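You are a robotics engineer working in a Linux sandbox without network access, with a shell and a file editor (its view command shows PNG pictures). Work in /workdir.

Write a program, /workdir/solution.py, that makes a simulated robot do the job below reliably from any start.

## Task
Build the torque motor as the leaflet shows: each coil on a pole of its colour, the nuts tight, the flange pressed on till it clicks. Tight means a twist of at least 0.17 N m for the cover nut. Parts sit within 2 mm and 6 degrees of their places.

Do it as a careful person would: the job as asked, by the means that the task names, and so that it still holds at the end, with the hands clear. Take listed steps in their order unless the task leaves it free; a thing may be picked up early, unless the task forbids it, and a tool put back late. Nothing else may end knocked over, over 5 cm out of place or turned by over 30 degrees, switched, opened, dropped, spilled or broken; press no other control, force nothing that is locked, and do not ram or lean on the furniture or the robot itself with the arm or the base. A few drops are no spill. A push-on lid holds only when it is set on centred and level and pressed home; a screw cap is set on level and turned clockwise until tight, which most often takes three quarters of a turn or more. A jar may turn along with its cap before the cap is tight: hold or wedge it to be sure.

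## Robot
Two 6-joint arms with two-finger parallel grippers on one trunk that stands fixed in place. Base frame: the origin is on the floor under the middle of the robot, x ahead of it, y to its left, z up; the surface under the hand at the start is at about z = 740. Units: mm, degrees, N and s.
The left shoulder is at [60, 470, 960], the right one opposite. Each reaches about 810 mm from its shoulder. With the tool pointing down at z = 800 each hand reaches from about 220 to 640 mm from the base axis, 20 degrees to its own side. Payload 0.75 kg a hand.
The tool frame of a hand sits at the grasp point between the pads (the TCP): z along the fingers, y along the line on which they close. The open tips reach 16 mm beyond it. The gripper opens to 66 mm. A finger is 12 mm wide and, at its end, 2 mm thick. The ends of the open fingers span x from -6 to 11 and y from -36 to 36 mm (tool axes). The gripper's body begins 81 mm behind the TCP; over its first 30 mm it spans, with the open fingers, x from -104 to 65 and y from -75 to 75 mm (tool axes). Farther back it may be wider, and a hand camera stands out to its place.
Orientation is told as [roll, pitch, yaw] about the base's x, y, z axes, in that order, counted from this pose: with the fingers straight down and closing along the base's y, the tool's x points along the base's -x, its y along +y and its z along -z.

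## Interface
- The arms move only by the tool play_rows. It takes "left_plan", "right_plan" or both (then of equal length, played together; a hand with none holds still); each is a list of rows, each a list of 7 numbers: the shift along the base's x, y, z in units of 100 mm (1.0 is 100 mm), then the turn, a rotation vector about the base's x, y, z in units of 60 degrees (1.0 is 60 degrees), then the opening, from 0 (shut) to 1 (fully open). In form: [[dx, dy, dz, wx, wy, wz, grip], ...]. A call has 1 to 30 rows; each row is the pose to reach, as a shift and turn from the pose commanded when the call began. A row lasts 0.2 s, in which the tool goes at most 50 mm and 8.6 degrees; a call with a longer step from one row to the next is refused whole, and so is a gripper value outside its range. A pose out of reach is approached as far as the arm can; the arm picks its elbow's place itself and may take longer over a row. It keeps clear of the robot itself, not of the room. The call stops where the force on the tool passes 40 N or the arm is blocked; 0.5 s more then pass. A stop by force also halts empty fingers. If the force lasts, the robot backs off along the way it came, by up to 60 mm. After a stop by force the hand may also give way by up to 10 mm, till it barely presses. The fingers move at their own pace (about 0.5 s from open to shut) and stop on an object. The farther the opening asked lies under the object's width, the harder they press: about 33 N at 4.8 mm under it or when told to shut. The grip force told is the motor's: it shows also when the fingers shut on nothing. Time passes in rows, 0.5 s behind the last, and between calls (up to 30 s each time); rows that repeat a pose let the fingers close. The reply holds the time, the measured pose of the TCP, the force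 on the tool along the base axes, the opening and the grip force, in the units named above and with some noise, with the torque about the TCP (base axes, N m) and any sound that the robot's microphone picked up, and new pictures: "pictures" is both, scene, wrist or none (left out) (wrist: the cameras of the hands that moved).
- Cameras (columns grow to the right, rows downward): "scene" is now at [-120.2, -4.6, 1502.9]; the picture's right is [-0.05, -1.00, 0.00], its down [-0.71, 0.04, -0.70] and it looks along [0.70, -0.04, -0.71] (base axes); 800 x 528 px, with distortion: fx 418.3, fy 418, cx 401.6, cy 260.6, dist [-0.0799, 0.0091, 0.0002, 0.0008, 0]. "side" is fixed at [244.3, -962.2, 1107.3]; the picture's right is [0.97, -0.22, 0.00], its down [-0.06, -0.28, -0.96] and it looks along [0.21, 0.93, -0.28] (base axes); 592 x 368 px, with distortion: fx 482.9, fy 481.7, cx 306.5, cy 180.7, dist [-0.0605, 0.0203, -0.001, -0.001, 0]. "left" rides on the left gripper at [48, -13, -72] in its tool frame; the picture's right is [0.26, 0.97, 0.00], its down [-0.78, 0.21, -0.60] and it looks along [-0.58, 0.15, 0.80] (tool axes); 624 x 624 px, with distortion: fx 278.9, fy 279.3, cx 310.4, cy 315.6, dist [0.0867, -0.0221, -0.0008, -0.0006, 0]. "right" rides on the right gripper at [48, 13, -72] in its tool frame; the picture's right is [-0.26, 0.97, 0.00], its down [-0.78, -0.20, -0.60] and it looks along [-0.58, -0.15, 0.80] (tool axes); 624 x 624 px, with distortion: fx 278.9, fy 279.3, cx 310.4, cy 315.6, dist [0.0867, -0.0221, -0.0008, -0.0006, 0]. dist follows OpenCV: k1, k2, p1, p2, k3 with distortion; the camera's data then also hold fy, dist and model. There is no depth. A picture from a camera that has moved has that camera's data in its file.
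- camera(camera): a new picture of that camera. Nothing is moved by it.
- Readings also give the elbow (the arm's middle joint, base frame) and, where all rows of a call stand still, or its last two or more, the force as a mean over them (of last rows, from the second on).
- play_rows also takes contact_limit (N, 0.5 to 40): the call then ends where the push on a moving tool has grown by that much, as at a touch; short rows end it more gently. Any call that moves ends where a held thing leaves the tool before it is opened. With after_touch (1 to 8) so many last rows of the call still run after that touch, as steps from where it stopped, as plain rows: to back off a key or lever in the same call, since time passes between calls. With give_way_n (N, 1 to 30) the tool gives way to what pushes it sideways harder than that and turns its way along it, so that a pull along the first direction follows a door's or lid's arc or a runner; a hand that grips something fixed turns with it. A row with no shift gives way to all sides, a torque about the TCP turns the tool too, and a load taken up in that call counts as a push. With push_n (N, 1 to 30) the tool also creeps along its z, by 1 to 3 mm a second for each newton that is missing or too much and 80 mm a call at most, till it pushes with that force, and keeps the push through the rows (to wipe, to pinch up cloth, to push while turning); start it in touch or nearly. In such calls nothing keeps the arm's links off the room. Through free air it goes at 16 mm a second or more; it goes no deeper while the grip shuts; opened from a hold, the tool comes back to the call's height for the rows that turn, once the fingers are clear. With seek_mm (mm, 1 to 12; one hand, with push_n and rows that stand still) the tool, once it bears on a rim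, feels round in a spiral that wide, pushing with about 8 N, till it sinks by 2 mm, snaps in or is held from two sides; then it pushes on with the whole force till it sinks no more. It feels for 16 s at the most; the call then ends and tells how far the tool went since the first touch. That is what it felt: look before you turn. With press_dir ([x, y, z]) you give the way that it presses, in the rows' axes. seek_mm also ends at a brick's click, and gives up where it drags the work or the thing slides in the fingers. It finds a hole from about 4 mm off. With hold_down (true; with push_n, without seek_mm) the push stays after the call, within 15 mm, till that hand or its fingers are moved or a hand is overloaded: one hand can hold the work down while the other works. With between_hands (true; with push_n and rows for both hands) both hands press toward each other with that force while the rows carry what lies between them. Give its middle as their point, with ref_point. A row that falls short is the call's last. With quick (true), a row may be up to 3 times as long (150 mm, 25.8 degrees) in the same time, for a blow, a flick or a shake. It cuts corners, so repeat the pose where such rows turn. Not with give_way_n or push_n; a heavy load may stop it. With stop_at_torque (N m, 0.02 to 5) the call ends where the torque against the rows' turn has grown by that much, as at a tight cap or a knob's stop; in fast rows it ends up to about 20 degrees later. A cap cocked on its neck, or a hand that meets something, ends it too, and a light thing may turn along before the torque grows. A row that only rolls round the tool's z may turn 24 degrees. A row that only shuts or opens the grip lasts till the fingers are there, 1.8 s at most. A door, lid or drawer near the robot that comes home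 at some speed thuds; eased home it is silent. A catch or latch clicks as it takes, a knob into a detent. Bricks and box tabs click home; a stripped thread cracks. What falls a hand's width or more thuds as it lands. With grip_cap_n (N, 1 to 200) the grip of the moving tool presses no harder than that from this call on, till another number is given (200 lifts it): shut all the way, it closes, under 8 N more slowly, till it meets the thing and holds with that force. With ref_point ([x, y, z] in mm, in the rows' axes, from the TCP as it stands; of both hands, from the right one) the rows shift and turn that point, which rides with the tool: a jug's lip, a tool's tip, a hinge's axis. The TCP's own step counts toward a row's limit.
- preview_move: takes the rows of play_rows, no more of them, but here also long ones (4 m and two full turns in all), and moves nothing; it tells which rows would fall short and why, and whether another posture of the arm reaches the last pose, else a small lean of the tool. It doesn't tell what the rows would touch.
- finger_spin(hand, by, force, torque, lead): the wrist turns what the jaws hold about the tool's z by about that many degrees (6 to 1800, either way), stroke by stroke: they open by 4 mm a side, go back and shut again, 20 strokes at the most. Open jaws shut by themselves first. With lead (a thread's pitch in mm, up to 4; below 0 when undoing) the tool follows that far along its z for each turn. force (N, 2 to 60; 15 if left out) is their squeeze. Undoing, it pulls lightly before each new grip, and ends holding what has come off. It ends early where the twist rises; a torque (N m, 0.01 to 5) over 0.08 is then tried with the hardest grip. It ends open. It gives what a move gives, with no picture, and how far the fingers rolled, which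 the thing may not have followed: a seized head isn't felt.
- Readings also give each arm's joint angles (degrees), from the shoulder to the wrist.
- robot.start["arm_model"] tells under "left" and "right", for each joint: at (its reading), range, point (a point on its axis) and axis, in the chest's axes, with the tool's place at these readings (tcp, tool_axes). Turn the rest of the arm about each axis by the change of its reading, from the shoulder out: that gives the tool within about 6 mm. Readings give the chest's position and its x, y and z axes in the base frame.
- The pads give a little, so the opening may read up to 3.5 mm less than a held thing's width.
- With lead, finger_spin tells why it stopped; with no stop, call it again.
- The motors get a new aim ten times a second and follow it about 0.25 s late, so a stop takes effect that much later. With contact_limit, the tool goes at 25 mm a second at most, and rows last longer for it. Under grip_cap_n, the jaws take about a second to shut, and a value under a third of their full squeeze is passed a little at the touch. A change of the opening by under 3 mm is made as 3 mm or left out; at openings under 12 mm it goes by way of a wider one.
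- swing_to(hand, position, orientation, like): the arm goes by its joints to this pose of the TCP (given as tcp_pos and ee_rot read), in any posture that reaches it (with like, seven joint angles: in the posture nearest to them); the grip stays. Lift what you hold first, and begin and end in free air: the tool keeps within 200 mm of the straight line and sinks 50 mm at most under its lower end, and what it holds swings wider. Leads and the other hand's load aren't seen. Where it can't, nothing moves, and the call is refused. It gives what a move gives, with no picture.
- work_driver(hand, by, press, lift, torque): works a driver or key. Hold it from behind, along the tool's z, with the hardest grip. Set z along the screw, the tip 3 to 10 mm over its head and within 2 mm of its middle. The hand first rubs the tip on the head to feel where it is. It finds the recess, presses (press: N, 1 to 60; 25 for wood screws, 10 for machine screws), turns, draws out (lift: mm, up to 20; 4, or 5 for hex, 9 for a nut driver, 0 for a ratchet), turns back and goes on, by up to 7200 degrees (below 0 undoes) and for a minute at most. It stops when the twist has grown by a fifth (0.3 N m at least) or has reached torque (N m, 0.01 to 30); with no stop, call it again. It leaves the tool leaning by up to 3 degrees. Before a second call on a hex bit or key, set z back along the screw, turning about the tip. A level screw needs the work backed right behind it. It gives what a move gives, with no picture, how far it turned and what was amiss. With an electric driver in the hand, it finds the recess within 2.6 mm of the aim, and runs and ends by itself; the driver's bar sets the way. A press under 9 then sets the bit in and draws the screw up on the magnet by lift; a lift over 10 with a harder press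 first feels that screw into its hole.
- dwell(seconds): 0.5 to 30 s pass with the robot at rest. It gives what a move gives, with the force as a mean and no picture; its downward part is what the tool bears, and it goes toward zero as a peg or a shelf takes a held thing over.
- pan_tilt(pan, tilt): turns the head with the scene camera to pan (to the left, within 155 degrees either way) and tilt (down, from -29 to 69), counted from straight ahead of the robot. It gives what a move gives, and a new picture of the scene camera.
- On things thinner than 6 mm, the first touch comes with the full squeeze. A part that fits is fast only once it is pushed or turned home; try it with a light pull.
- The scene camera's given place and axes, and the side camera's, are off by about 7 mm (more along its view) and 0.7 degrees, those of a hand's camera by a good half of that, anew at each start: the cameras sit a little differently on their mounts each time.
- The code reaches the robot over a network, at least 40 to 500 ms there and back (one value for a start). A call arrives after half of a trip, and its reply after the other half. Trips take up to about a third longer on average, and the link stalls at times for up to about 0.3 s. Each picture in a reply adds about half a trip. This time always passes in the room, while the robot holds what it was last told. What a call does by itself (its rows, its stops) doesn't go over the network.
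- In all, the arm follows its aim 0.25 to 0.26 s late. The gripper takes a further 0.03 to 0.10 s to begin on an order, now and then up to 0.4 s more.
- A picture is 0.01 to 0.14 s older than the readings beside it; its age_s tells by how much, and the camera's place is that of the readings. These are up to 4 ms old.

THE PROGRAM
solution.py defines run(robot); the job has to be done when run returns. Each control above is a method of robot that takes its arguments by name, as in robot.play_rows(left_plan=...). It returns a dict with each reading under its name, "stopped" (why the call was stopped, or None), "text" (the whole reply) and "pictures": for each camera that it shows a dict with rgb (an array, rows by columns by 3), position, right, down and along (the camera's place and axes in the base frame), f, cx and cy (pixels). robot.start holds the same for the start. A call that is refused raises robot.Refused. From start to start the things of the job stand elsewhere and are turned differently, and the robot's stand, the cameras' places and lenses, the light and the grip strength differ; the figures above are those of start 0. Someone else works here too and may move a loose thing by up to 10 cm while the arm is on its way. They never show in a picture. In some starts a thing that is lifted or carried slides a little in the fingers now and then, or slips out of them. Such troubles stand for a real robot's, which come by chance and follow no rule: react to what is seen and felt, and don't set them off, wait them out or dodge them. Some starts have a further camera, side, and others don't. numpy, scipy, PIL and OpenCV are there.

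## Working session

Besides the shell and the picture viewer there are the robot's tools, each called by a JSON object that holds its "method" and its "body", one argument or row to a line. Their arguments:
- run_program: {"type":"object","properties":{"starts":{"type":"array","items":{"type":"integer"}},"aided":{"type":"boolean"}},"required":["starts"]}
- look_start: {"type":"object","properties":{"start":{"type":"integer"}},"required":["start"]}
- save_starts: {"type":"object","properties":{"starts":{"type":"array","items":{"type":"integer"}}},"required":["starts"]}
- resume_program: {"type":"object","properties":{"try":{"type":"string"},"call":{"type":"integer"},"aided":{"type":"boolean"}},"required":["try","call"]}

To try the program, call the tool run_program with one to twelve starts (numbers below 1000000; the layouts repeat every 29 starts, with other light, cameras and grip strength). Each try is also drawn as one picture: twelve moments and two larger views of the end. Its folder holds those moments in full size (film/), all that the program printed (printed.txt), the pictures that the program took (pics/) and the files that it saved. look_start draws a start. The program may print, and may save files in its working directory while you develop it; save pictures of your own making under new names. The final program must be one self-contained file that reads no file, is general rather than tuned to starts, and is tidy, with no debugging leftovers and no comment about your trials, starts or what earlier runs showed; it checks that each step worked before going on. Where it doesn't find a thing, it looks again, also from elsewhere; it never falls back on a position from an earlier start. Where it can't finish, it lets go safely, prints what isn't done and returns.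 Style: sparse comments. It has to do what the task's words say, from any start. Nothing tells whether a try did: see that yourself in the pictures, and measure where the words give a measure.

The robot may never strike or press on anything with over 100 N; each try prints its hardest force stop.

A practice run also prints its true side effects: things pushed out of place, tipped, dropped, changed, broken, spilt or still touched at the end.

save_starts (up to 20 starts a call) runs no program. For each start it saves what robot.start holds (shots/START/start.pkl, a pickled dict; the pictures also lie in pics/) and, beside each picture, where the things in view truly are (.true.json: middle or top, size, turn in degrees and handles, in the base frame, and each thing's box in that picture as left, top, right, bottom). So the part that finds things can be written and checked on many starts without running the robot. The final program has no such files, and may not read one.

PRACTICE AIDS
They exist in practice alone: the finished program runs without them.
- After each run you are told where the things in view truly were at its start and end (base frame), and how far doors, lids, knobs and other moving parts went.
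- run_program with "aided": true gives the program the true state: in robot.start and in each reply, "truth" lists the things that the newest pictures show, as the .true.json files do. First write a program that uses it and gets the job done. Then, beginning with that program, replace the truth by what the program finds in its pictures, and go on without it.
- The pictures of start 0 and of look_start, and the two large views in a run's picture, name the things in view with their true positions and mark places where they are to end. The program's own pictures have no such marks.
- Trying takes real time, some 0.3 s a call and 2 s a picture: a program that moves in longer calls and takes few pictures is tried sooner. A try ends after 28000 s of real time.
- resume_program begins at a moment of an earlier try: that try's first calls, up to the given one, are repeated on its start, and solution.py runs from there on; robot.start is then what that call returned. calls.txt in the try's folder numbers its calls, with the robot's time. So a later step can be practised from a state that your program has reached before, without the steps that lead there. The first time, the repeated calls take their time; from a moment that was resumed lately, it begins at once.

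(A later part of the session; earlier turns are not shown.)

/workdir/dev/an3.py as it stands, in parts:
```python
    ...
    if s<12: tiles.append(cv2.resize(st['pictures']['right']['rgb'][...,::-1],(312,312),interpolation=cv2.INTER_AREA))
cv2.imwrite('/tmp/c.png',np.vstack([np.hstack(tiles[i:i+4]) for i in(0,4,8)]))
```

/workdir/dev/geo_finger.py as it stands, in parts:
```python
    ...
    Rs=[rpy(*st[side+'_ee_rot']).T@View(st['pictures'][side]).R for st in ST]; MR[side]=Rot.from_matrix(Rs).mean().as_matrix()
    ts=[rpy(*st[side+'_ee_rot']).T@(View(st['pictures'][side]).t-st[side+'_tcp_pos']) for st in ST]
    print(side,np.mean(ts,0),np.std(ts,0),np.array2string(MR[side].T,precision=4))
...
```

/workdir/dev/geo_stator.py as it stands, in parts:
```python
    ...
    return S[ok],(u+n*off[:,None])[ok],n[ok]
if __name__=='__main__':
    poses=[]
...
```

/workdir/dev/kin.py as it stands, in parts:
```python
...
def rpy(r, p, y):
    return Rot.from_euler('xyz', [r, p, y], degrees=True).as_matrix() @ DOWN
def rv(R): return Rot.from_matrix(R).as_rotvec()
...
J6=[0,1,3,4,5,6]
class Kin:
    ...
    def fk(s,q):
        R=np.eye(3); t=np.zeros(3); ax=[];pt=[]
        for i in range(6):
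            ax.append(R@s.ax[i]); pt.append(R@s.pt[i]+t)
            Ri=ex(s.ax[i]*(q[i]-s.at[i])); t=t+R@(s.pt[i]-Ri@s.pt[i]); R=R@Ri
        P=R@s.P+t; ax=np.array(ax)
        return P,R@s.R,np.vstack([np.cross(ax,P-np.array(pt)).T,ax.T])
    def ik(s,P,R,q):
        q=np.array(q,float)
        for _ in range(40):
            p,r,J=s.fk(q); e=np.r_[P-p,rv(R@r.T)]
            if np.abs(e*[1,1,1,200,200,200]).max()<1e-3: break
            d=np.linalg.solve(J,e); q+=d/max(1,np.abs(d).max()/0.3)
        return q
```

```bash
cd /workdir
cat > dev/explib.py <<'E'
import pickle
class Log:
    def __init__(s, robot): s.robot=robot; s.log=[]; s.start=robot.start; s.Refused=robot.Refused; s.notes=[]
    def __getattr__(s, name):
        def f(**kw):
            r=getattr(s.robot,name)(**kw)
            s.log.append((name,kw,r)); return r
        return f
    def note(s,*a): s.notes.append((len(s.log)-1,)+a)
def run(robot):
    robot=Log(robot)
    try: body(robot)
    finally: pickle.dump((robot.start,robot.log,robot.notes),open('log.pkl','wb'))
E
cat dev/kin.py dev/explib.py > solution.py; cat >> solution.py <<'E'
def body(robot):
    rng=np.random.default_rng(1)
    S=('left','right'); K={s:Kin(robot.start,s) for s in S}; U={}; C={}
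    def swing(s,P,yaw):
        r=robot.swing_to(hand=s,position=P,orientation=[0,0,yaw]); C[s]=(np.array(P,float),rpy(0,0,yaw))
        U[s]=K[s].ik(*C[s],np.radians(np.array(r[s+'_joint angles'])[J6]))
    def step(D,hold,g=1.0,pictures='none'):
        plan={}
        for s in S:
            U[s]=U[s]+D[s]; P,R,_=K[s].fk(U[s]); d=P-C[s][0]; w=np.degrees(rv(R@C[s][1].T))
            plan[s+'_plan']=[[*map(float,d/100),*map(float,w/60),g]]*(1+hold); C[s]=(P,R)
        r=robot.play_rows(**plan,pictures=pictures); robot.note('step',{s:U[s].copy() for s in S},hold); return r
    swing('left',[330,330,900],0); swing('right',[330,-330,900],0)
    Z={s:np.zeros(6) for s in S}
    for g in(1,.75,.5,.3,1): step(Z,3,g,'wrist')
    for PL,PR in(([420,150,870],[420,-150,870]),([400,90,860],[530,-200,860])):
        swing('left',PL,-40); swing('right',PR,40)
        U0={s:U[s].copy() for s in S}; sg={s:np.ones(6) for s in S}
        band=np.radians([.2,1.4,.6,.1,.4,.4])
        for k in range(70):
            D={}
            for s in S:
                flip=(rng.random(6)<.2)|((U[s]-U0[s])*sg[s]>band+np.radians(1.5))
                sg[s]=np.where(flip,-sg[s],sg[s])
                D[s]=sg[s]*(np.radians(rng.choice([.05,.1,.2,.5],6))*[.5,.7,1,1,1,1]+flip*band*1.8)
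            step(D,int(rng.choice([0,2])))
E
```

```text
(no output)
```

{"method": "run_program", "body": {
  "starts": [0,3]
}}

```text
start 0: the program ran to its end; ended at 185 s after 151 calls; force stops 0; side effects: none; picture: runs/005_start0/film.png
truly, at the start (base frame, mm): motor stator middle [466.0, -78.0, 776.0], turned -96.0 degrees; red coil middle [294.0, -125.0, 752.0], turned 9.0 degrees; yellow coil middle [286.0, 25.0, 752.0], turned 116.0 degrees; blue coil middle [597.0, 82.0, 752.0], turned -95.0 degrees; red coil middle [554.0, 196.0, 752.0], turned -66.0 degrees; yellow coil middle [477.0, 59.0, 752.0], turned 175.0 degrees; blue coil middle [337.0, 82.0, 752.0], turned -31.0 degrees; ball bearing middle [436.0, 218.0, 745.0], turned 1.0 degrees; magnet rotor middle [336.0, -270.0, 761.0], turned -173.0 degrees; motor cover middle [547.0, -330.0, 750.0], turned -102.0 degrees; output flange middle [632.0, -84.0, 747.0], turned -3.0 degrees; cover nut middle [401.0, 58.0, 749.0], turned -72.0 degrees; cover nut middle [622.0, -169.0, 749.0], turned -144.0 degrees; cover nut middle [409.0, 132.0, 749.0], turned 145.0 degrees; green plug middle [430.0, -618.0, 747.0], turned 1.0 degrees
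truly, at the end (base frame, mm): motor stator middle [466.0, -78.0, 776.0], turned -96.0 degrees; red coil middle [294.0, -125.0, 752.0], turned 9.0 degrees; yellow coil middle [286.0, 25.0, 752.0], turned 116.0 degrees; blue coil middle [597.0, 82.0, 752.0], turned -95.0 degrees; red coil middle [554.0, 196.0, 752.0], turned -66.0 degrees; yellow coil middle [477.0, 59.0, 752.0], turned 175.0 degrees; blue coil middle [337.0, 82.0, 752.0], turned -31.0 degrees; ball bearing middle [436.0, 218.0, 745.0], turned 1.0 degrees; magnet rotor middle [336.0, -270.0, 761.0], turned -173.0 degrees; motor cover middle [547.0, -330.0, 750.0], turned -102.0 degrees; output flange middle [632.0, -84.0, 747.0], turned -3.0 degrees; cover nut middle [401.0, 58.0, 749.0], turned -72.0 degrees; cover nut middle [622.0, -169.0, 749.0], turned -144.0 degrees; cover nut middle [409.0, 132.0, 749.0], turned 145.0 degrees; leaflet middle [778.0, -66.0, 873.0], turned -90.0 degrees

start 3: the program ran to its end; ended at 156 s after 151 calls; force stops 0; side effects: none; picture: runs/005_start3/film.png
truly, at the start (base frame, mm): motor stator middle [491.0, 113.0, 776.0], turned -89.0 degrees; red coil middle [328.0, 326.0, 752.0], turned -132.0 degrees; yellow coil middle [343.0, 208.0, 752.0], turned 164.0 degrees; blue coil middle [542.0, 385.0, 752.0], turned 88.0 degrees; red coil middle [320.0, -102.0, 752.0], turned -13.0 degrees; yellow coil middle [398.0, -45.0, 752.0], turned 164.0 degrees; blue coil middle [617.0, 185.0, 752.0], turned 30.0 degrees; ball bearing middle [364.0, 135.0, 745.0], turned -8.0 degrees; magnet rotor middle [353.0, -267.0, 761.0], turned -148.0 degrees; motor cover middle [539.0, -218.0, 750.0], turned -87.0 degrees; output flange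 middle [613.0, 272.0, 747.0], turned -142.0 degrees; cover nut middle [366.0, 51.0, 749.0], turned 63.0 degrees; cover nut middle [315.0, -12.0, 749.0], turned -101.0 degrees; cover nut middle [268.0, -78.0, 749.0], turned 127.0 degrees
truly, at the end (base frame, mm): motor stator middle [491.0, 113.0, 776.0], turned -89.0 degrees; red coil middle [328.0, 326.0, 752.0], turned -132.0 degrees; yellow coil middle [343.0, 208.0, 752.0], turned 164.0 degrees; blue coil middle [542.0, 385.0, 752.0], turned 88.0 degrees; red coil middle [320.0, -102.0, 752.0], turned -13.0 degrees; yellow coil middle [398.0, -45.0, 752.0], turned 164.0 degrees; blue coil middle [617.0, 185.0, 752.0], turned 30.0 degrees; ball bearing middle [364.0, 135.0, 745.0], turned -8.0 degrees; magnet rotor middle [353.0, -267.0, 761.0], turned -148.0 degrees; motor cover middle [539.0, -218.0, 750.0], turned -87.0 degrees; output flange middle [613.0, 272.0, 747.0], turned -142.0 degrees; cover nut middle [366.0, 51.0, 749.0], turned 63.0 degrees; cover nut middle [315.0, -12.0, 749.0], turned -101.0 degrees; cover nut middle [268.0, -78.0, 749.0], turned 127.0 degrees; leaflet middle [769.0, -43.0, 873.0], turned -93.0 degrees; green plug middle [430.0, -518.0, 747.0], turned 1.0 degrees
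```

```bash
cd /workdir; cat > dev/an4.py <<'E'
import pickle,sys; sys.path.insert(0,'dev')
from kin import *
import cv2
np.set_printoptions(precision=2,suppress=True,linewidth=200)
def qest(K,r,s):
    q0=np.radians(np.array(r[s+'_joint angles'])[J6]); q=q0.copy()
    for _ in range(2):
        P,R,J=K.fk(q); e=np.r_[(np.array(r[s+'_tcp_pos'])-P)/.1,rv(rpy(*r[s+'_ee_rot'])@R.T)/np.radians(.06),(q0-q)/np.radians(.06)]
        A=np.vstack([J[:3]/.1,J[3:]/np.radians(.06),np.eye(6)/np.radians(.06)]); d=np.linalg.lstsq(A,e,rcond=None)[0]; q+=d
    return q,e
if __name__=='__main__':
  im=np.full((6*190,1800,3),255,np.uint8); col=0
  for run in('005_start0','005_start3'):
    start,log,notes=pickle.load(open(f'runs/{run}/log.pkl','rb'))
    for s in('left','right'):
        K=Kin(start,s); U=np.degrees([n[2][s] for n in notes[5:]]); E=[qest(K,log[n[0]][2],s) for n in notes[5:]]; Q=np.degrees([e[0] for e in E]); print(np.std([e[1] for e in E],0))
        for seg in(slice(3,70),slice(73,140)):
            d=(Q-U)[seg]; mv=np.diff(Q,axis=0,prepend=Q[:1])[seg]
            print(run,s,np.round(Q[seg][0]),' | '.join(f"{d[mv[:,j]>.06,j].mean():.2f} {d[mv[:,j]<-.06,j].mean():.2f} ({d[mv[:,j]>.06,j].std():.2f} {d[mv[:,j]<-.06,j].std():.2f})" for j in range(6)))
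        if s=='right':
            for j in range(6):
                u=U[:70,j]-U[:70,j].mean(); q=Q[:70,j]-Q[:70,j].mean(); sc=85/np.abs(u).max()
                for a,c in((u,(255,0,0)),(q,(0,0,255))):
                    p=np.c_[col*900+10+np.arange(70)*12.5,j*190+95-a*sc].astype(np.int32); cv2.polylines(im,[p],False,c,1,cv2.LINE_AA)
                    for x in p: cv2.circle(im,tuple(x.tolist()),2,c,-1)
                cv2.putText(im,f'j{j} +-{np.abs(u).max():.1f}',(col*900,j*190+15),0,.5,(0,0,0))
            col+=1
  cv2.imwrite('/tmp/c.png',im)
E
python3 dev/an4.py
```

```text
[0.16 0.18 0.12 0.4  0.44 0.3  0.43 0.52 0.44 0.35 0.35 0.3 ]
005_start0 left [42. 32. 82.  1. 68.  2.] -0.07 0.10 (0.11 0.08) | 0.25 2.59 (0.15 0.15) | -0.06 0.77 (0.22 0.23) | -0.05 0.10 (0.13 0.12) | -0.06 0.08 (0.25 0.20) | -0.04 0.15 (0.16 0.18)
005_start0 left [49. 38. 72.  1. 70.  7.] -0.07 0.15 (0.09 0.12) | 0.64 2.85 (0.19 0.18) | -0.15 0.22 (0.21 0.41) | -0.13 0.02 (0.11 0.14) | 0.00 0.27 (0.22 0.24) | -0.05 0.17 (0.20 0.19)
[0.22 0.16 0.12 0.41 0.4  0.31 0.48 0.47 0.43 0.39 0.39 0.32]
005_start0 right [42. 32. 82. -1. 68.  1.] -0.07 0.14 (0.10 0.09) | 0.32 2.63 (0.10 0.16) | 0.00 0.38 (0.28 0.19) | -0.09 0.10 (0.16 0.10) | -0.06 0.21 (0.23 0.26) | -0.14 0.18 (0.17 0.16)
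005_start0 right [ 30.  45.  61.   0.  76. -10.] -0.13 0.11 (0.09 0.09) | 0.51 2.95 (0.12 0.14) | -0.06 0.35 (0.32 0.30) | -0.10 0.13 (0.12 0.14) | 0.09 0.17 (0.19 0.33) | -0.17 0.20 (0.19 0.16)
[0.18 0.18 0.12 0.42 0.41 0.34 0.5  0.43 0.45 0.34 0.41 0.34]
005_start3 left [42. 32. 82.  1. 68.  1.] -0.18 0.08 (0.06 0.06) | 0.30 2.62 (0.12 0.14) | -0.02 0.79 (0.20 0.20) | -0.04 0.10 (0.10 0.14) | -0.20 0.08 (0.17 0.19) | -0.18 0.09 (0.15 0.27)
005_start3 left [49. 38. 73.  1. 70.  7.] -0.11 0.13 (0.07 0.10) | 0.38 2.73 (0.14 0.15) | 0.00 0.59 (0.24 0.33) | -0.14 0.05 (0.14 0.12) | 0.02 0.23 (0.23 0.28) | -0.11 0.22 (0.19 0.16)
[0.21 0.17 0.11 0.41 0.42 0.28 0.48 0.48 0.45 0.35 0.39 0.29]
005_start3 right [42. 32. 82. -1. 68.  1.] -0.13 0.12 (0.07 0.09) | 0.26 2.68 (0.11 0.12) | -0.09 0.56 (0.21 0.19) | -0.10 0.08 (0.16 0.17) | -0.06 0.18 (0.24 0.23) | -0.20 0.17 (0.15 0.17)
005_start3 right [ 30.  45.  61.   0.  76. -11.] -0.12 0.14 (0.08 0.08) | 0.48 2.86 (0.16 0.63) | -0.02 0.44 (0.37 0.38) | -0.10 0.06 (0.12 0.14) | 0.03 0.23 (0.27 0.28) | -0.17 0.17 (0.16 0.16)
```

View /tmp/c.png

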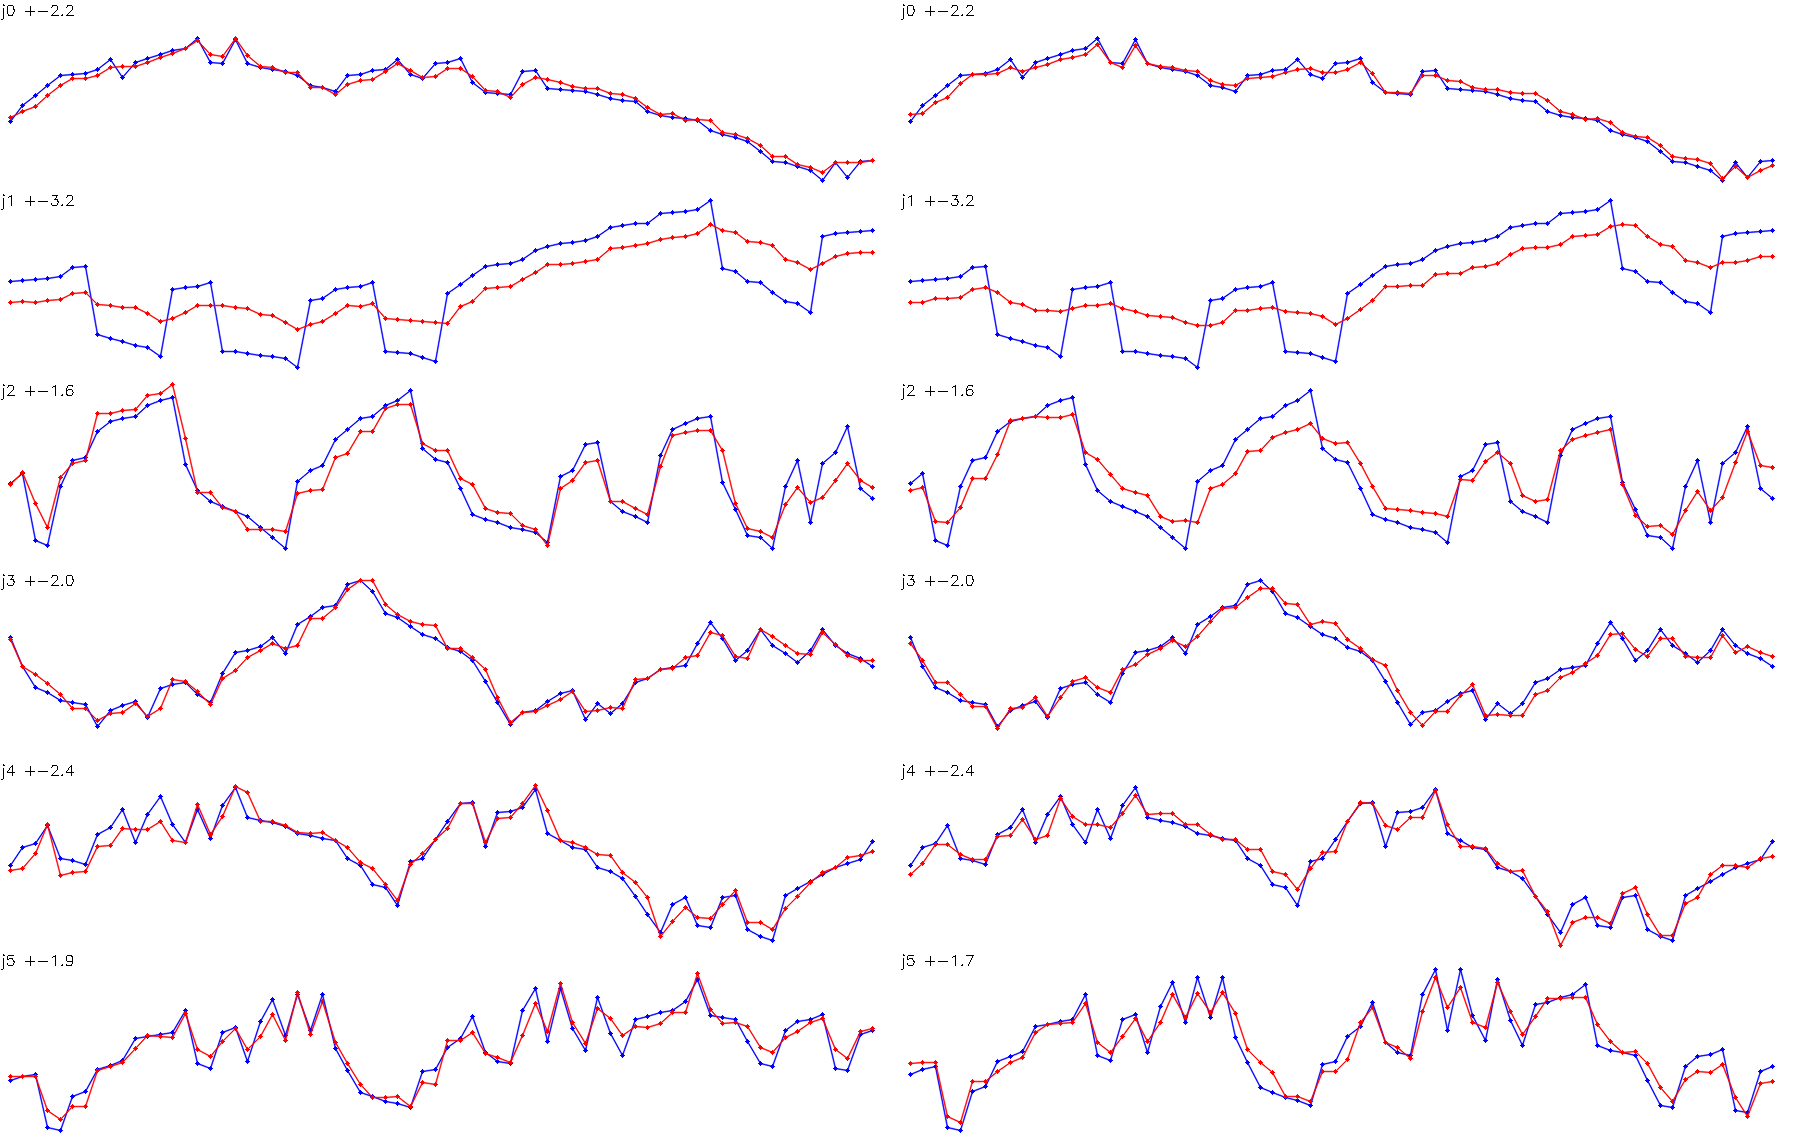

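```bash
cd /workdir; cat dev/kin.py dev/explib.py > solution.py; cat >> solution.py <<'E'
def body(robot):
    np.set_printoptions(precision=1,suppress=True,linewidth=200)
    s='right'; P=np.array([420,-150,870.])
    r=robot.swing_to(hand=s,position=P.tolist(),orientation=[0,0,40])
    def sh(tag,r): print(tag,r['time_s'],np.array(r[s+'_tcp_pos'])-P,r[s+'_ee_rot'],r[s+'_joint angles'])
    def rows(tag,L,**kw):
        nonlocal P
        r=robot.play_rows(right_plan=[[x/100,y/100,z/100,0,0,0,1] for x,y,z in L],pictures='none',**kw); P=P+L[-1]; sh(tag,r)
    rows('dn',[[0,0,-30]]); rows('mid',[[0,0,11]])
    for k in range(3): sh('dwell',robot.dwell(seconds=1))
    for k in range(8): rows('zero1',[[0,0,0]])
    for k in range(6): rows('zero10',[[0,0,0]]*10)
    for k in range(12): rows('tan.3',[[-.2,.22,0]])
    for k in range(12): rows('tan1',[[-.66,.75,0]])
    for k in range(12): rows('tan1x5',[[-.66,.75,0]]*5)
    for k in range(8): rows('tan1ramp',[[-.66*f,.75*f,0] for f in np.arange(1,11)/10])
    for k in range(8): rows('back',[[2,-2.2,0],[0,0,0]])
E
```

```text
(no output)
```

{"method": "run_program", "body": {
  "starts": [0]
}}

```text
start 0: the program ran to its end; ended at 108 s after 72 calls; force stops 0; side effects: none; picture: runs/006_start0/film.png
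truly, at the start (base frame, mm): motor stator middle [466.0, -78.0, 776.0], turned -96.0 degrees; red coil middle [294.0, -125.0, 752.0], turned 9.0 degrees; yellow coil middle [286.0, 25.0, 752.0], turned 116.0 degrees; blue coil middle [597.0, 82.0, 752.0], turned -95.0 degrees; red coil middle [554.0, 196.0, 752.0], turned -66.0 degrees; yellow coil middle [477.0, 59.0, 752.0], turned 175.0 degrees; blue coil middle [337.0, 82.0, 752.0], turned -31.0 degrees; ball bearing middle [436.0, 218.0, 745.0], turned 1.0 degrees; magnet rotor middle [336.0, -270.0, 761.0], turned -173.0 degrees; motor cover middle [547.0, -330.0, 750.0], turned -102.0 degrees; output flange middle [632.0, -84.0, 747.0], turned -3.0 degrees; cover nut middle [401.0, 58.0, 749.0], turned -72.0 degrees; cover nut middle [622.0, -169.0, 749.0], turned -144.0 degrees; cover nut middle [409.0, 132.0, 749.0], turned 145.0 degrees; green plug middle [430.0, -618.0, 747.0], turned 1.0 degrees
truly, at the end (base frame, mm): motor stator middle [466.0, -78.0, 776.0], turned -96.0 degrees; red coil middle [294.0, -125.0, 752.0], turned 9.0 degrees; yellow coil middle [286.0, 25.0, 752.0], turned 116.0 degrees; blue coil middle [597.0, 82.0, 752.0], turned -95.0 degrees; red coil middle [554.0, 196.0, 752.0], turned -66.0 degrees; yellow coil middle [477.0, 59.0, 752.0], turned 175.0 degrees; blue coil middle [337.0, 82.0, 752.0], turned -31.0 degrees; ball bearing middle [436.0, 218.0, 745.0], turned 1.0 degrees; magnet rotor middle [336.0, -270.0, 761.0], turned -173.0 degrees; motor cover middle [547.0, -330.0, 750.0], turned -102.0 degrees; output flange middle [632.0, -84.0, 747.0], turned -3.0 degrees; cover nut middle [401.0, 58.0, 749.0], turned -72.0 degrees; cover nut middle [622.0, -169.0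, 749.0], turned -144.0 degrees; cover nut middle [409.0, 132.0, 749.0], turned 145.0 degrees; leaflet middle [778.0, -66.0, 873.0], turned -90.0 degrees
, 3.4]
tan1x5 57.6 [ -2.8  -3.5 -10.7] [-0.1, 1.2, 40.0] [43.6, 33.4, 0.0, 83.8, 0.0, 64.0, 3.5]
tan1x5 59.4 [ -2.6  -3.4 -10.3] [-0.1, 1.2, 40.0] [43.7, 33.4, 0.0, 83.8, 0.0, 64.0, 3.7]
tan1x5 61.1 [ -2.9  -3.3 -10.1] [-0.1, 1.1, 40.0] [43.8, 33.4, 0.0, 83.7, 0.0, 64.0, 3.8]
tan1x5 62.9 [ -2.6  -3.6 -10. ] [-0.1, 1.2, 39.9] [43.9, 33.4, 0.0, 83.7, -0.1, 64.1, 3.9]
tan1x5 64.6 [ -2.6  -3.3 -10. ] [-0.1, 1.1, 39.9] [44.0, 33.4, 0.0, 83.7, -0.1, 64.1, 4.1]
tan1x5 66.3 [-2.1 -3.5 -9.9] [-0.1, 1.1, 39.9] [44.1, 33.4, 0.0, 83.7, -0.1, 64.1, 4.1]
tan1x5 68.1 [-2.3 -3.5 -9.6] [-0.1, 1.1, 39.9] [44.2, 33.5, 0.0, 83.6, -0.1, 64.1, 4.3]
tan1x5 69.8 [-2.9 -2.4 -9.5] [-0.1, 1.1, 40.0] [44.5, 33.5, 0.0, 83.5, -0.1, 64.1, 4.5]
tan1x5 71.6 [-2.6 -2.5 -9.5] [-0.1, 1.0, 40.0] [44.6, 33.5, 0.0, 83.5, -0.1, 64.1, 4.6]
tan1x5 73.3 [-2.  -3.1 -9.5] [-0.1, 1.0, 40.0] [44.6, 33.5, 0.0, 83.5, -0.1, 64.1, 4.6]
tan1x5 75.1 [-2.1 -2.9 -9.5] [-0.1, 1.0, 40.0] [44.8, 33.5, 0.0, 83.5, -0.1, 64.1, 4.7]
tan1x5 76.8 [-2.5 -2.4 -9.5] [-0.1, 1.0, 40.0] [44.9, 33.5, 0.0, 83.4, -0.1, 64.1, 4.9]
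tan1ramp 79.6 [-2.8 -2.5 -9.5] [-0.1, 1.0, 40.0] [45.1, 33.5, 0.0, 83.5, -0.1, 64.1, 5.1]
tan1ramp 82.3 [-2.7 -2.4 -9.8] [-0.1, 1.0, 40.0] [45.2, 33.5, 0.0, 83.5, -0.1, 64.0, 5.2]
tan1ramp 85.1 [-2.6 -2.8 -9.9] [-0.2, 1.1, 40.0] [45.3, 33.5, 0.0, 83.5, -0.1, 64.0, 5.2]
tan1ramp 87.9 [-2.5 -3.1 -9.9] [-0.2, 1.1, 40.0] [45.3, 33.5, 0.0, 83.5, -0.1, 64.1, 5.3]
tan1ramp 90.6 [ -3.2  -2.8 -10. ] [-0.2, 1.1, 40.0] [45.6, 33.6, 0.0, 83.5, -0.1, 64.1, 5.6]
tan1ramp 93.4 [ -3.3  -3.  -10.1] [-0.2, 1.2, 39.9] [45.7, 33.6, 0.0, 83.5, -0.1, 64.2, 5.7]
tan1ramp 96.1 [ -3.4  -2.6 -10. ] [-0.2, 1.1, 39.9] [45.8, 33.6, 0.0, 83.5, -0.1, 64.2, 5.9]
tan1ramp 98.9 [-3.7 -2.2 -9.8] [-0.2, 1.1, 39.9] [46.0, 33.6, 0.0, 83.4, -0.1, 64.2, 6.0]
back 100.0 [-3.5 -2.4 -9.7] [-0.2, 1.1, 39.9] [46.0, 33.6, 0.0, 83.4, -0.1, 64.2, 6.0]
back 101.2 [-3.4 -2.4 -9.8] [-0.2, 1.1, 39.9] [46.0, 33.6, 0.0, 83.4, -0.1, 64.2, 6.0]
back 102.3 [-3.4 -2.4 -9.7] [-0.2, 1.1, 39.9] [46.0, 33.6, 0.0, 83.4, -0.1, 64.2, 6.0]
back 103.5 [-3.3 -2.4 -9.7] [-0.2, 1.1, 39.9] [45.9, 33.6, 0.0, 83.4, -0.1, 64.1, 6.0]
back 104.6 [-3.1 -2.5 -9.9] [-0.2, 1.1, 39.9] [45.9, 33.6, 0.0, 83.4, -0.1, 64.2, 6.0]
back 105.7 [-3.1 -2.4 -9.9] [-0.2, 1.1, 39.9] [45.9, 33.6, 0.0, 83.4, -0.1, 64.2, 6.0]
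back 106.9 [-3.3 -2.1 -9.9] [-0.2, 1.1, 39.9] [45.9, 33.6, 0.0, 83.4, -0.1, 64.2, 6.0]
back 108.0 [-3.2 -2.  -9.8] [-0.2, 1.0, 39.9] [46.0, 33.6, 0.0, 83.3, -0.1, 64.2, 6.0]
```

```bash
cd /workdir; cat runs/006_start0/printed.txt | cut -c1-110
```

```text
dn 2.4 [-0.1 -0.2  1.1] [0.0, 0.2, 39.7] [41.6, 33.4, 0.0, 83.7, 0.0, 63.1, 1.9]
mid 3.3 [ -3.8  -2.5 -11.2] [-0.1, 1.3, 39.8] [41.7, 33.5, 0.0, 83.8, 0.0, 64.0, 1.9]
dwell 5.0 [ -3.9  -2.5 -11.1] [-0.1, 1.3, 39.8] [41.7, 33.5, 0.0, 83.8, 0.0, 64.1, 1.9]
dwell 6.8 [ -3.9  -2.4 -10.9] [-0.1, 1.3, 39.8] [41.7, 33.5, 0.0, 83.8, 0.0, 64.1, 1.9]
dwell 8.5 [ -3.9  -2.3 -10.8] [-0.1, 1.3, 39.8] [41.7, 33.5, 0.0, 83.8, 0.0, 64.1, 1.9]
zero1 9.5 [ -3.9  -2.3 -10.7] [-0.1, 1.3, 39.8] [41.7, 33.5, 0.0, 83.7, 0.0, 64.1, 1.9]
zero1 10.4 [ -3.9  -2.3 -10.7] [-0.1, 1.3, 39.8] [41.7, 33.5, 0.0, 83.7, 0.0, 64.1, 1.9]
zero1 11.6 [ -3.7  -2.5 -10.4] [-0.1, 1.3, 39.8] [41.7, 33.5, 0.0, 83.7, 0.0, 64.1, 1.9]
zero1 12.5 [ -3.7  -2.5 -10.3] [-0.1, 1.3, 39.8] [41.7, 33.5, 0.0, 83.7, 0.0, 64.1, 1.9]
zero1 13.4 [ -3.7  -2.5 -10.3] [-0.1, 1.3, 39.8] [41.7, 33.5, 0.0, 83.7, 0.0, 64.1, 1.9]
zero1 14.4 [ -3.7  -2.5 -10.2] [-0.1, 1.3, 39.8] [41.7, 33.5, 0.0, 83.7, 0.0, 64.1, 1.9]
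zero1 15.4 [ -3.7  -2.4 -10.2] [-0.1, 1.3, 39.8] [41.7, 33.5, 0.0, 83.7, 0.0, 64.1, 1.9]
zero1 16.4 [ -3.7  -2.4 -10.2] [-0.1, 1.3, 39.8] [41.7, 33.5, 0.0, 83.7, 0.0, 64.2, 1.9]
zero10 19.1 [ -3.7  -2.4 -10.1] [-0.1, 1.3, 39.8] [41.7, 33.5, 0.0, 83.7, 0.0, 64.2, 1.9]
zero10 21.9 [ -3.7  -2.4 -10. ] [-0.1, 1.3, 39.9] [41.7, 33.4, 0.0, 83.7, 0.0, 64.2, 1.9]
zero10 24.6 [-3.7 -2.3 -9.9] [-0.1, 1.3, 39.9] [41.8, 33.4, 0.0, 83.7, 0.0, 64.2, 1.9]
zero10 27.4 [-3.7 -2.  -9.9] [-0.1, 1.3, 39.9] [41.8, 33.4, 0.0, 83.7, 0.0, 64.2, 1.9]
zero10 30.1 [-3.7 -2.  -9.8] [-0.1, 1.3, 39.9] [41.8, 33.4, 0.0, 83.7, 0.0, 64.2, 1.9]
zero10 32.9 [-3.7 -2.  -9.8] [-0.1, 1.3, 39.9] [41.8, 33.4, 0.0, 83.7, 0.0, 64.2, 1.9]
tan.3 33.9 [-3.5 -2.1 -9.8] [-0.1, 1.3, 39.9] [41.8, 33.4, 0.0, 83.7, 0.0, 64.2, 1.9]
tan.3 34.8 [-3.3 -2.3 -9.7] [-0.1, 1.2, 39.9] [41.8, 33.4, 0.0, 83.7, 0.0, 64.2, 1.9]
tan.3 35.8 [-3.1 -2.5 -9.7] [-0.1, 1.2, 39.9] [41.8, 33.4, 0.0, 83.7, 0.0, 64.2, 1.9]
tan.3 36.8 [-2.9 -2.7 -9.7] [-0.1, 1.2, 39.9] [41.8, 33.4, 0.0, 83.7, 0.0, 64.2, 1.9]
tan.3 37.7 [-2.3 -2.6 -9.9] [-0.1, 1.1, 39.9] [41.8, 33.4, 0.0, 83.7, 0.0, 64.0, 1.9]
tan.3 38.6 [ -2.2  -2.8 -10. ] [-0.1, 1.1, 39.9] [41.8, 33.4, 0.0, 83.7, 0.0, 64.0, 1.9]
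tan.3 39.6 [ -2.1  -3.1 -10.2] [-0.1, 1.1, 39.9] [41.8, 33.4, 0.0, 83.8, 0.0, 64.0, 1.9]
tan.3 40.5 [ -2.   -3.4 -10.2] [-0.1, 1.1, 39.9] [41.8, 33.4, 0.0, 83.8, 0.0, 64.0, 1.9]
tan.3 41.5 [ -1.8  -3.5 -10.2] [-0.1, 1.1, 39.9] [41.8, 33.4, 0.0, 83.8, 0.0, 64.0, 1.9]
tan.3 42.5 [ -1.7  -3.8 -10.2] [-0.1, 1.1, 39.9] [41.8, 33.4, 0.0, 83.8, 0.0, 64.0, 1.9]
tan.3 43.4 [ -2.2  -4.  -10.6] [-0.1, 1.2, 39.9] [41.9, 33.4, 0.0, 83.9, 0.0, 64.0, 1.9]
tan.3 44.5 [ -2.2  -4.1 -10.7] [-0.1, 1.2, 40.0] [41.9, 33.4, 0.0, 83.9, 0.0, 64.0, 1.9]
tan1 45.5 [ -2.4  -4.  -10.7] [-0.1, 1.2, 39.9] [42.0, 33.4, 0.0, 83.9, 0.0, 64.0, 2.1]
tan1 46.4 [ -2.8  -3.6 -10.8] [-0.1, 1.2, 39.9] [42.2, 33.4, 0.0, 83.9, 0.0, 64.0, 2.3]
tan1 47.4 [ -2.1  -4.4 -10.8] [-0.1, 1.2, 39.9] [42.2, 33.4, 0.0, 83.9, 0.0, 64.0, 2.3]
tan1 48.4 [ -2.5  -4.1 -10.5] [-0.1, 1.2, 39.9] [42.4, 33.4, 0.0, 83.9, 0.0, 63.9, 2.4]
tan1 49.3 [ -2.9  -3.8 -10.7] [-0.1, 1.2, 39.9] [42.6, 33.4, 0.0, 83.9, 0.0, 64.0, 2.6]
tan1 50.3 [ -2.3  -4.4 -10.8] [-0.1, 1.2, 40.0] [42.6, 33.4, 0.0, 83.9, 0.0, 63.9, 2.6]
tan1 51.2 [ -2.7  -4.  -11. ] [-0.1, 1.2, 40.0] [42.8, 33.4, 0.0, 83.9, 0.0, 63.9, 2.8]
tan1 52.1 [ -2.9  -3.5 -10.7] [-0.1, 1.2, 40.0] [43.0, 33.4, 0.0, 83.9, 0.0, 63.9, 2.9]
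tan1 53.1 [ -2.4  -4.1 -10.7] [-0.1, 1.2, 40.0] [43.0, 33.4, 0.0, 83.9, 0.0, 63.9, 3.0]
tan1 54.0 [ -2.8  -3.6 -10.7] [-0.1, 1.2, 40.0] [43.2, 33.4, 0.0, 83.9, 0.0, 63.9, 3.2]
tan1 55.0 [ -3.2  -3.2 -10.9] [-0.1, 1.2, 40.0] [43.4, 33.4, 0.0, 83.9, 0.0, 63.9, 3.3]
tan1 55.9 [ -3.2  -3.6 -10.6] [-0.1, 1.2, 40.0] [43.4, 33.4, 0.0, 83.9, 0.0, 63.9, 3.4]
tan1x5 57.6 [ -2.8  -3.5 -10.7] [-0.1, 1.2, 40.0] [43.6, 33.4, 0.0, 83.8, 0.0, 64.0, 3.5]
tan1x5 59.4 [ -2.6  -3.4 -10.3] [-0.1, 1.2, 40.0] [43.7, 33.4, 0.0, 83.8, 0.0, 64.0, 3.7]
tan1x5 61.1 [ -2.9  -3.3 -10.1] [-0.1, 1.1, 40.0] [43.8, 33.4, 0.0, 83.7, 0.0, 64.0, 3.8]
tan1x5 62.9 [ -2.6  -3.6 -10. ] [-0.1, 1.2, 39.9] [43.9, 33.4, 0.0, 83.7, -0.1, 64.1, 3.9]
tan1x5 64.6 [ -2.6  -3.3 -10. ] [-0.1, 1.1, 39.9] [44.0, 33.4, 0.0, 83.7, -0.1, 64.1, 4.1]
tan1x5 66.3 [-2.1 -3.5 -9.9] [-0.1, 1.1, 39.9] [44.1, 33.4, 0.0, 83.7, -0.1, 64.1, 4.1]
tan1x5 68.1 [-2.3 -3.5 -9.6] [-0.1, 1.1, 39.9] [44.2, 33.5, 0.0, 83.6, -0.1, 64.1, 4.3]
tan1x5 69.8 [-2.9 -2.4 -9.5] [-0.1, 1.1, 40.0] [44.5, 33.5, 0.0, 83.5, -0.1, 64.1, 4.5]
tan1x5 71.6 [-2.6 -2.5 -9.5] [-0.1, 1.0, 40.0] [44.6, 33.5, 0.0, 83.5, -0.1, 64.1, 4.6]
tan1x5 73.3 [-2.  -3.1 -9.5] [-0.1, 1.0, 40.0] [44.6, 33.5, 0.0, 83.5, -0.1, 64.1, 4.6]
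tan1x5 75.1 [-2.1 -2.9 -9.5] [-0.1, 1.0, 40.0] [44.8, 33.5, 0.0, 83.5, -0.1, 64.1, 4.7]
tan1x5 76.8 [-2.5 -2.4 -9.5] [-0.1, 1.0, 40.0] [44.9, 33.5, 0.0, 83.4, -0.1, 64.1, 4.9]
tan1ramp 79.6 [-2.8 -2.5 -9.5] [-0.1, 1.0, 40.0] [45.1, 33.5, 0.0, 83.5, -0.1, 64.1, 5.1]
tan1ramp 82.3 [-2.7 -2.4 -9.8] [-0.1, 1.0, 40.0] [45.2, 33.5, 0.0, 83.5, -0.1, 64.0, 5.2]
tan1ramp 85.1 [-2.6 -2.8 -9.9] [-0.2, 1.1, 40.0] [45.3, 33.5, 0.0, 83.5, -0.1, 64.0, 5.2]
tan1ramp 87.9 [-2.5 -3.1 -9.9] [-0.2, 1.1, 40.0] [45.3, 33.5, 0.0, 83.5, -0.1, 64.1, 5.3]
tan1ramp 90.6 [ -3.2  -2.8 -10. ] [-0.2, 1.1, 40.0] [45.6, 33.6, 0.0, 83.5, -0.1, 64.1, 5.6]
tan1ramp 93.4 [ -3.3  -3.  -10.1] [-0.2, 1.2, 39.9] [45.7, 33.6, 0.0, 83.5, -0.1, 64.2, 5.7]
tan1ramp 96.1 [ -3.4  -2.6 -10. ] [-0.2, 1.1, 39.9] [45.8, 33.6, 0.0, 83.5, -0.1, 64.2, 5.9]
tan1ramp 98.9 [-3.7 -2.2 -9.8] [-0.2, 1.1, 39.9] [46.0, 33.6, 0.0, 83.4, -0.1, 64.2, 6.0]
back 100.0 [-3.5 -2.4 -9.7] [-0.2, 1.1, 39.9] [46.0, 33.6, 0.0, 83.4, -0.1, 64.2, 6.0]
back 101.2 [-3.4 -2.4 -9.8] [-0.2, 1.1, 39.9] [46.0, 33.6, 0.0, 83.4, -0.1, 64.2, 6.0]
back 102.3 [-3.4 -2.4 -9.7] [-0.2, 1.1, 39.9] [46.0, 33.6, 0.0, 83.4, -0.1, 64.2, 6.0]
back 103.5 [-3.3 -2.4 -9.7] [-0.2, 1.1, 39.9] [45.9, 33.6, 0.0, 83.4, -0.1, 64.1, 6.0]
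back 104.6 [-3.1 -2.5 -9.9] [-0.2, 1.1, 39.9] [45.9, 33.6, 0.0, 83.4, -0.1, 64.2, 6.0]
back 105.7 [-3.1 -2.4 -9.9] [-0.2, 1.1, 39.9] [45.9, 33.6, 0.0, 83.4, -0.1, 64.2, 6.0]
back 106.9 [-3.3 -2.1 -9.9] [-0.2, 1.1, 39.9] [45.9, 33.6, 0.0, 83.4, -0.1, 64.2, 6.0]
back 108.0 [-3.2 -2.  -9.8] [-0.2, 1.0, 39.9] [46.0, 33.6, 0.0, 83.3, -0.1, 64.2, 6.0]
```

```bash
cd /workdir; cat > dev/an5.py <<'E'
import pickle,sys; sys.path.insert(0,'dev')
from an4 import *
im=np.full((2*450,3*600,3),255,np.uint8); k=0
cols=[(255,0,0),(0,0,255),(0,150,0),(0,0,0)]
for run in('005_start0','005_start3'):
    start,log,notes=pickle.load(open(f'runs/{run}/log.pkl','rb'))
    for s in('left','right'):
        K=Kin(start,s); U=np.degrees([n[2][s] for n in notes[5:]]); Q=np.degrees([qest(K,log[n[0]][2],s)[0] for n in notes[5:]])
        for i in list(range(1,70))+list(range(71,140)):
            for j in range(6):
                e=U[i,j]-Q[i-1,j]+[0,1.55,.25,0,.1,0][j]; d=Q[i,j]-Q[i-1,j]; W=[1,2.4,2,1,1.5,1.5][j]
                o=np.array([j%3*600+300,j//3*450+225]); p=o+np.array([e*290/W,-d*290/W])
                if abs(e)<W and abs(d)<W*.75: cv2.circle(im,tuple(p.astype(int).tolist()),2,cols[k],-1)
        k+=1
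for j in range(6):
    W=[1,2.4,2,1,1.5,1.5][j]; o=np.array([j%3*600+300,j//3*450+225])
    for t in np.arange(-2.4,2.5,.2):
        if abs(t)<W: x=int(o[0]+t*290/W); cv2.line(im,(x,int(o[1]-5)),(x,int(o[1]+5)),(120,120,120))
    cv2.line(im,tuple((o+[-210,210]).tolist()),tuple((o+[210,-210]).tolist()),(180,180,180)); cv2.putText(im,f'j{j} ticks .2',tuple((o-[280,200]).tolist()),0,.6,(0,0,0))
cv2.imwrite('/tmp/c.png',im)
E
python3 dev/an5.py
```

```text
(no output)
```

View /tmp/c.png

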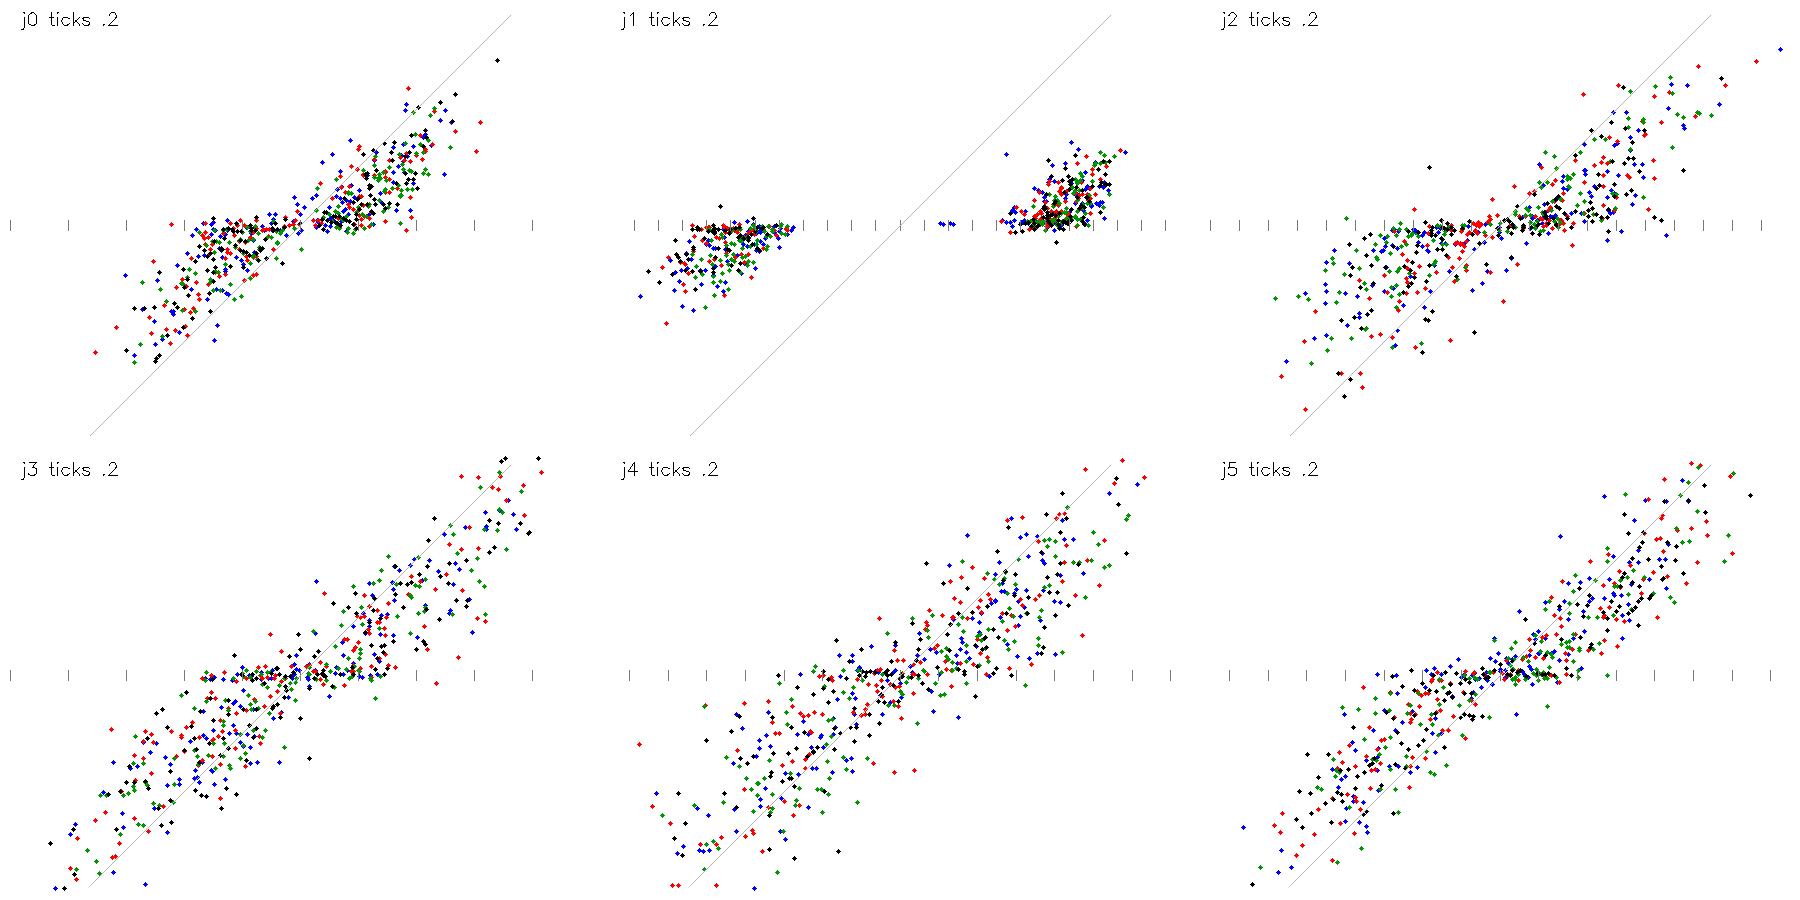

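```bash
cd /workdir; cat dev/kin.py dev/explib.py > solution.py; cat >> solution.py <<'E'
def body(robot):
    np.set_printoptions(precision=2,suppress=True,linewidth=200)
    s='right'; P=np.array([420,-150,870.]); R=rpy(0,0,40); K=Kin(robot.start,s)
    r=robot.swing_to(hand=s,position=P.tolist(),orientation=[0,0,40])
    U=K.ik(P,R,np.radians(np.array(r[s+'_joint angles'])[J6]))
    def rows(tag,L):
        nonlocal P,R
        out=[]
        for u in L:
            p,rr,_=K.fk(u); out.append([*map(float,(p-P)/100),*map(float,np.degrees(rv(rr@R.T))/60),1.0])
        r=robot.play_rows(right_plan=out,pictures='none'); P,R=p,rr; robot.note(tag,u)
    off=np.radians([-1.5,-4,2,-1.5,-1.5,-1.5])
    for k in range(8): rows('same',[U+off*f for f in(.5,1,1,.75,.5,.25,0,0)])
    for k in range(24): V=U+np.radians([.03,0,0,0,0,0])*k; rows('j0',[V+off*f for f in(.5,1,1,.75,.5,.25,0,0)])
    for k in range(24): V=U+np.radians([0,0,0,0,0,.05])*k; rows('j5',[V+off*f for f in(.5,1,1,.75,.5,.25,0,0)])
    for k in range(24): V=U+np.radians([0,0,0,0,.05,0])*k; rows('j4',[V+off*f for f in(.5,1,1,.75,.5,.25,0,0)])
E
cat > dev/an6.py <<'E'
import sys; sys.path.insert(0,'dev')
from an4 import *
start,log,notes=pickle.load(open(sys.argv[1],'rb')); K=Kin(start,'right')
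for n in notes:
    r=log[n[0]][2]; print(n[1],np.degrees(qest(K,r,'right')[0]-n[2]),(np.array(r['right_tcp_pos'])-K.fk(n[2])[0]).round(1))
E
```

```text
(no output)
```

{"method": "run_program", "body": {
  "starts": [0]
}}

```text
start 0: the program ran to its end; ended at 190 s after 81 calls; force stops 0; side effects: none; picture: runs/007_start0/film.png
truly, at the start (base frame, mm): motor stator middle [466.0, -78.0, 776.0], turned -96.0 degrees; red coil middle [294.0, -125.0, 752.0], turned 9.0 degrees; yellow coil middle [286.0, 25.0, 752.0], turned 116.0 degrees; blue coil middle [597.0, 82.0, 752.0], turned -95.0 degrees; red coil middle [554.0, 196.0, 752.0], turned -66.0 degrees; yellow coil middle [477.0, 59.0, 752.0], turned 175.0 degrees; blue coil middle [337.0, 82.0, 752.0], turned -31.0 degrees; ball bearing middle [436.0, 218.0, 745.0], turned 1.0 degrees; magnet rotor middle [336.0, -270.0, 761.0], turned -173.0 degrees; motor cover middle [547.0, -330.0, 750.0], turned -102.0 degrees; output flange middle [632.0, -84.0, 747.0], turned -3.0 degrees; cover nut middle [401.0, 58.0, 749.0], turned -72.0 degrees; cover nut middle [622.0, -169.0, 749.0], turned -144.0 degrees; cover nut middle [409.0, 132.0, 749.0], turned 145.0 degrees; green plug middle [430.0, -618.0, 747.0], turned 1.0 degrees
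truly, at the end (base frame, mm): motor stator middle [466.0, -78.0, 776.0], turned -96.0 degrees; red coil middle [294.0, -125.0, 752.0], turned 9.0 degrees; yellow coil middle [286.0, 25.0, 752.0], turned 116.0 degrees; blue coil middle [597.0, 82.0, 752.0], turned -95.0 degrees; red coil middle [554.0, 196.0, 752.0], turned -66.0 degrees; yellow coil middle [477.0, 59.0, 752.0], turned 175.0 degrees; blue coil middle [337.0, 82.0, 752.0], turned -31.0 degrees; ball bearing middle [436.0, 218.0, 745.0], turned 1.0 degrees; magnet rotor middle [336.0, -270.0, 761.0], turned -173.0 degrees; motor cover middle [547.0, -330.0, 750.0], turned -102.0 degrees; output flange middle [632.0, -84.0, 747.0], turned -3.0 degrees; cover nut middle [401.0, 58.0, 749.0], turned -72.0 degrees; cover nut middle [622.0, -169.0, 749.0], turned -144.0 degrees; cover nut middle [409.0, 132.0, 749.0], turned 145.0 degrees; leaflet middle [778.0, -66.0, 873.0], turned -90.0 degrees
```

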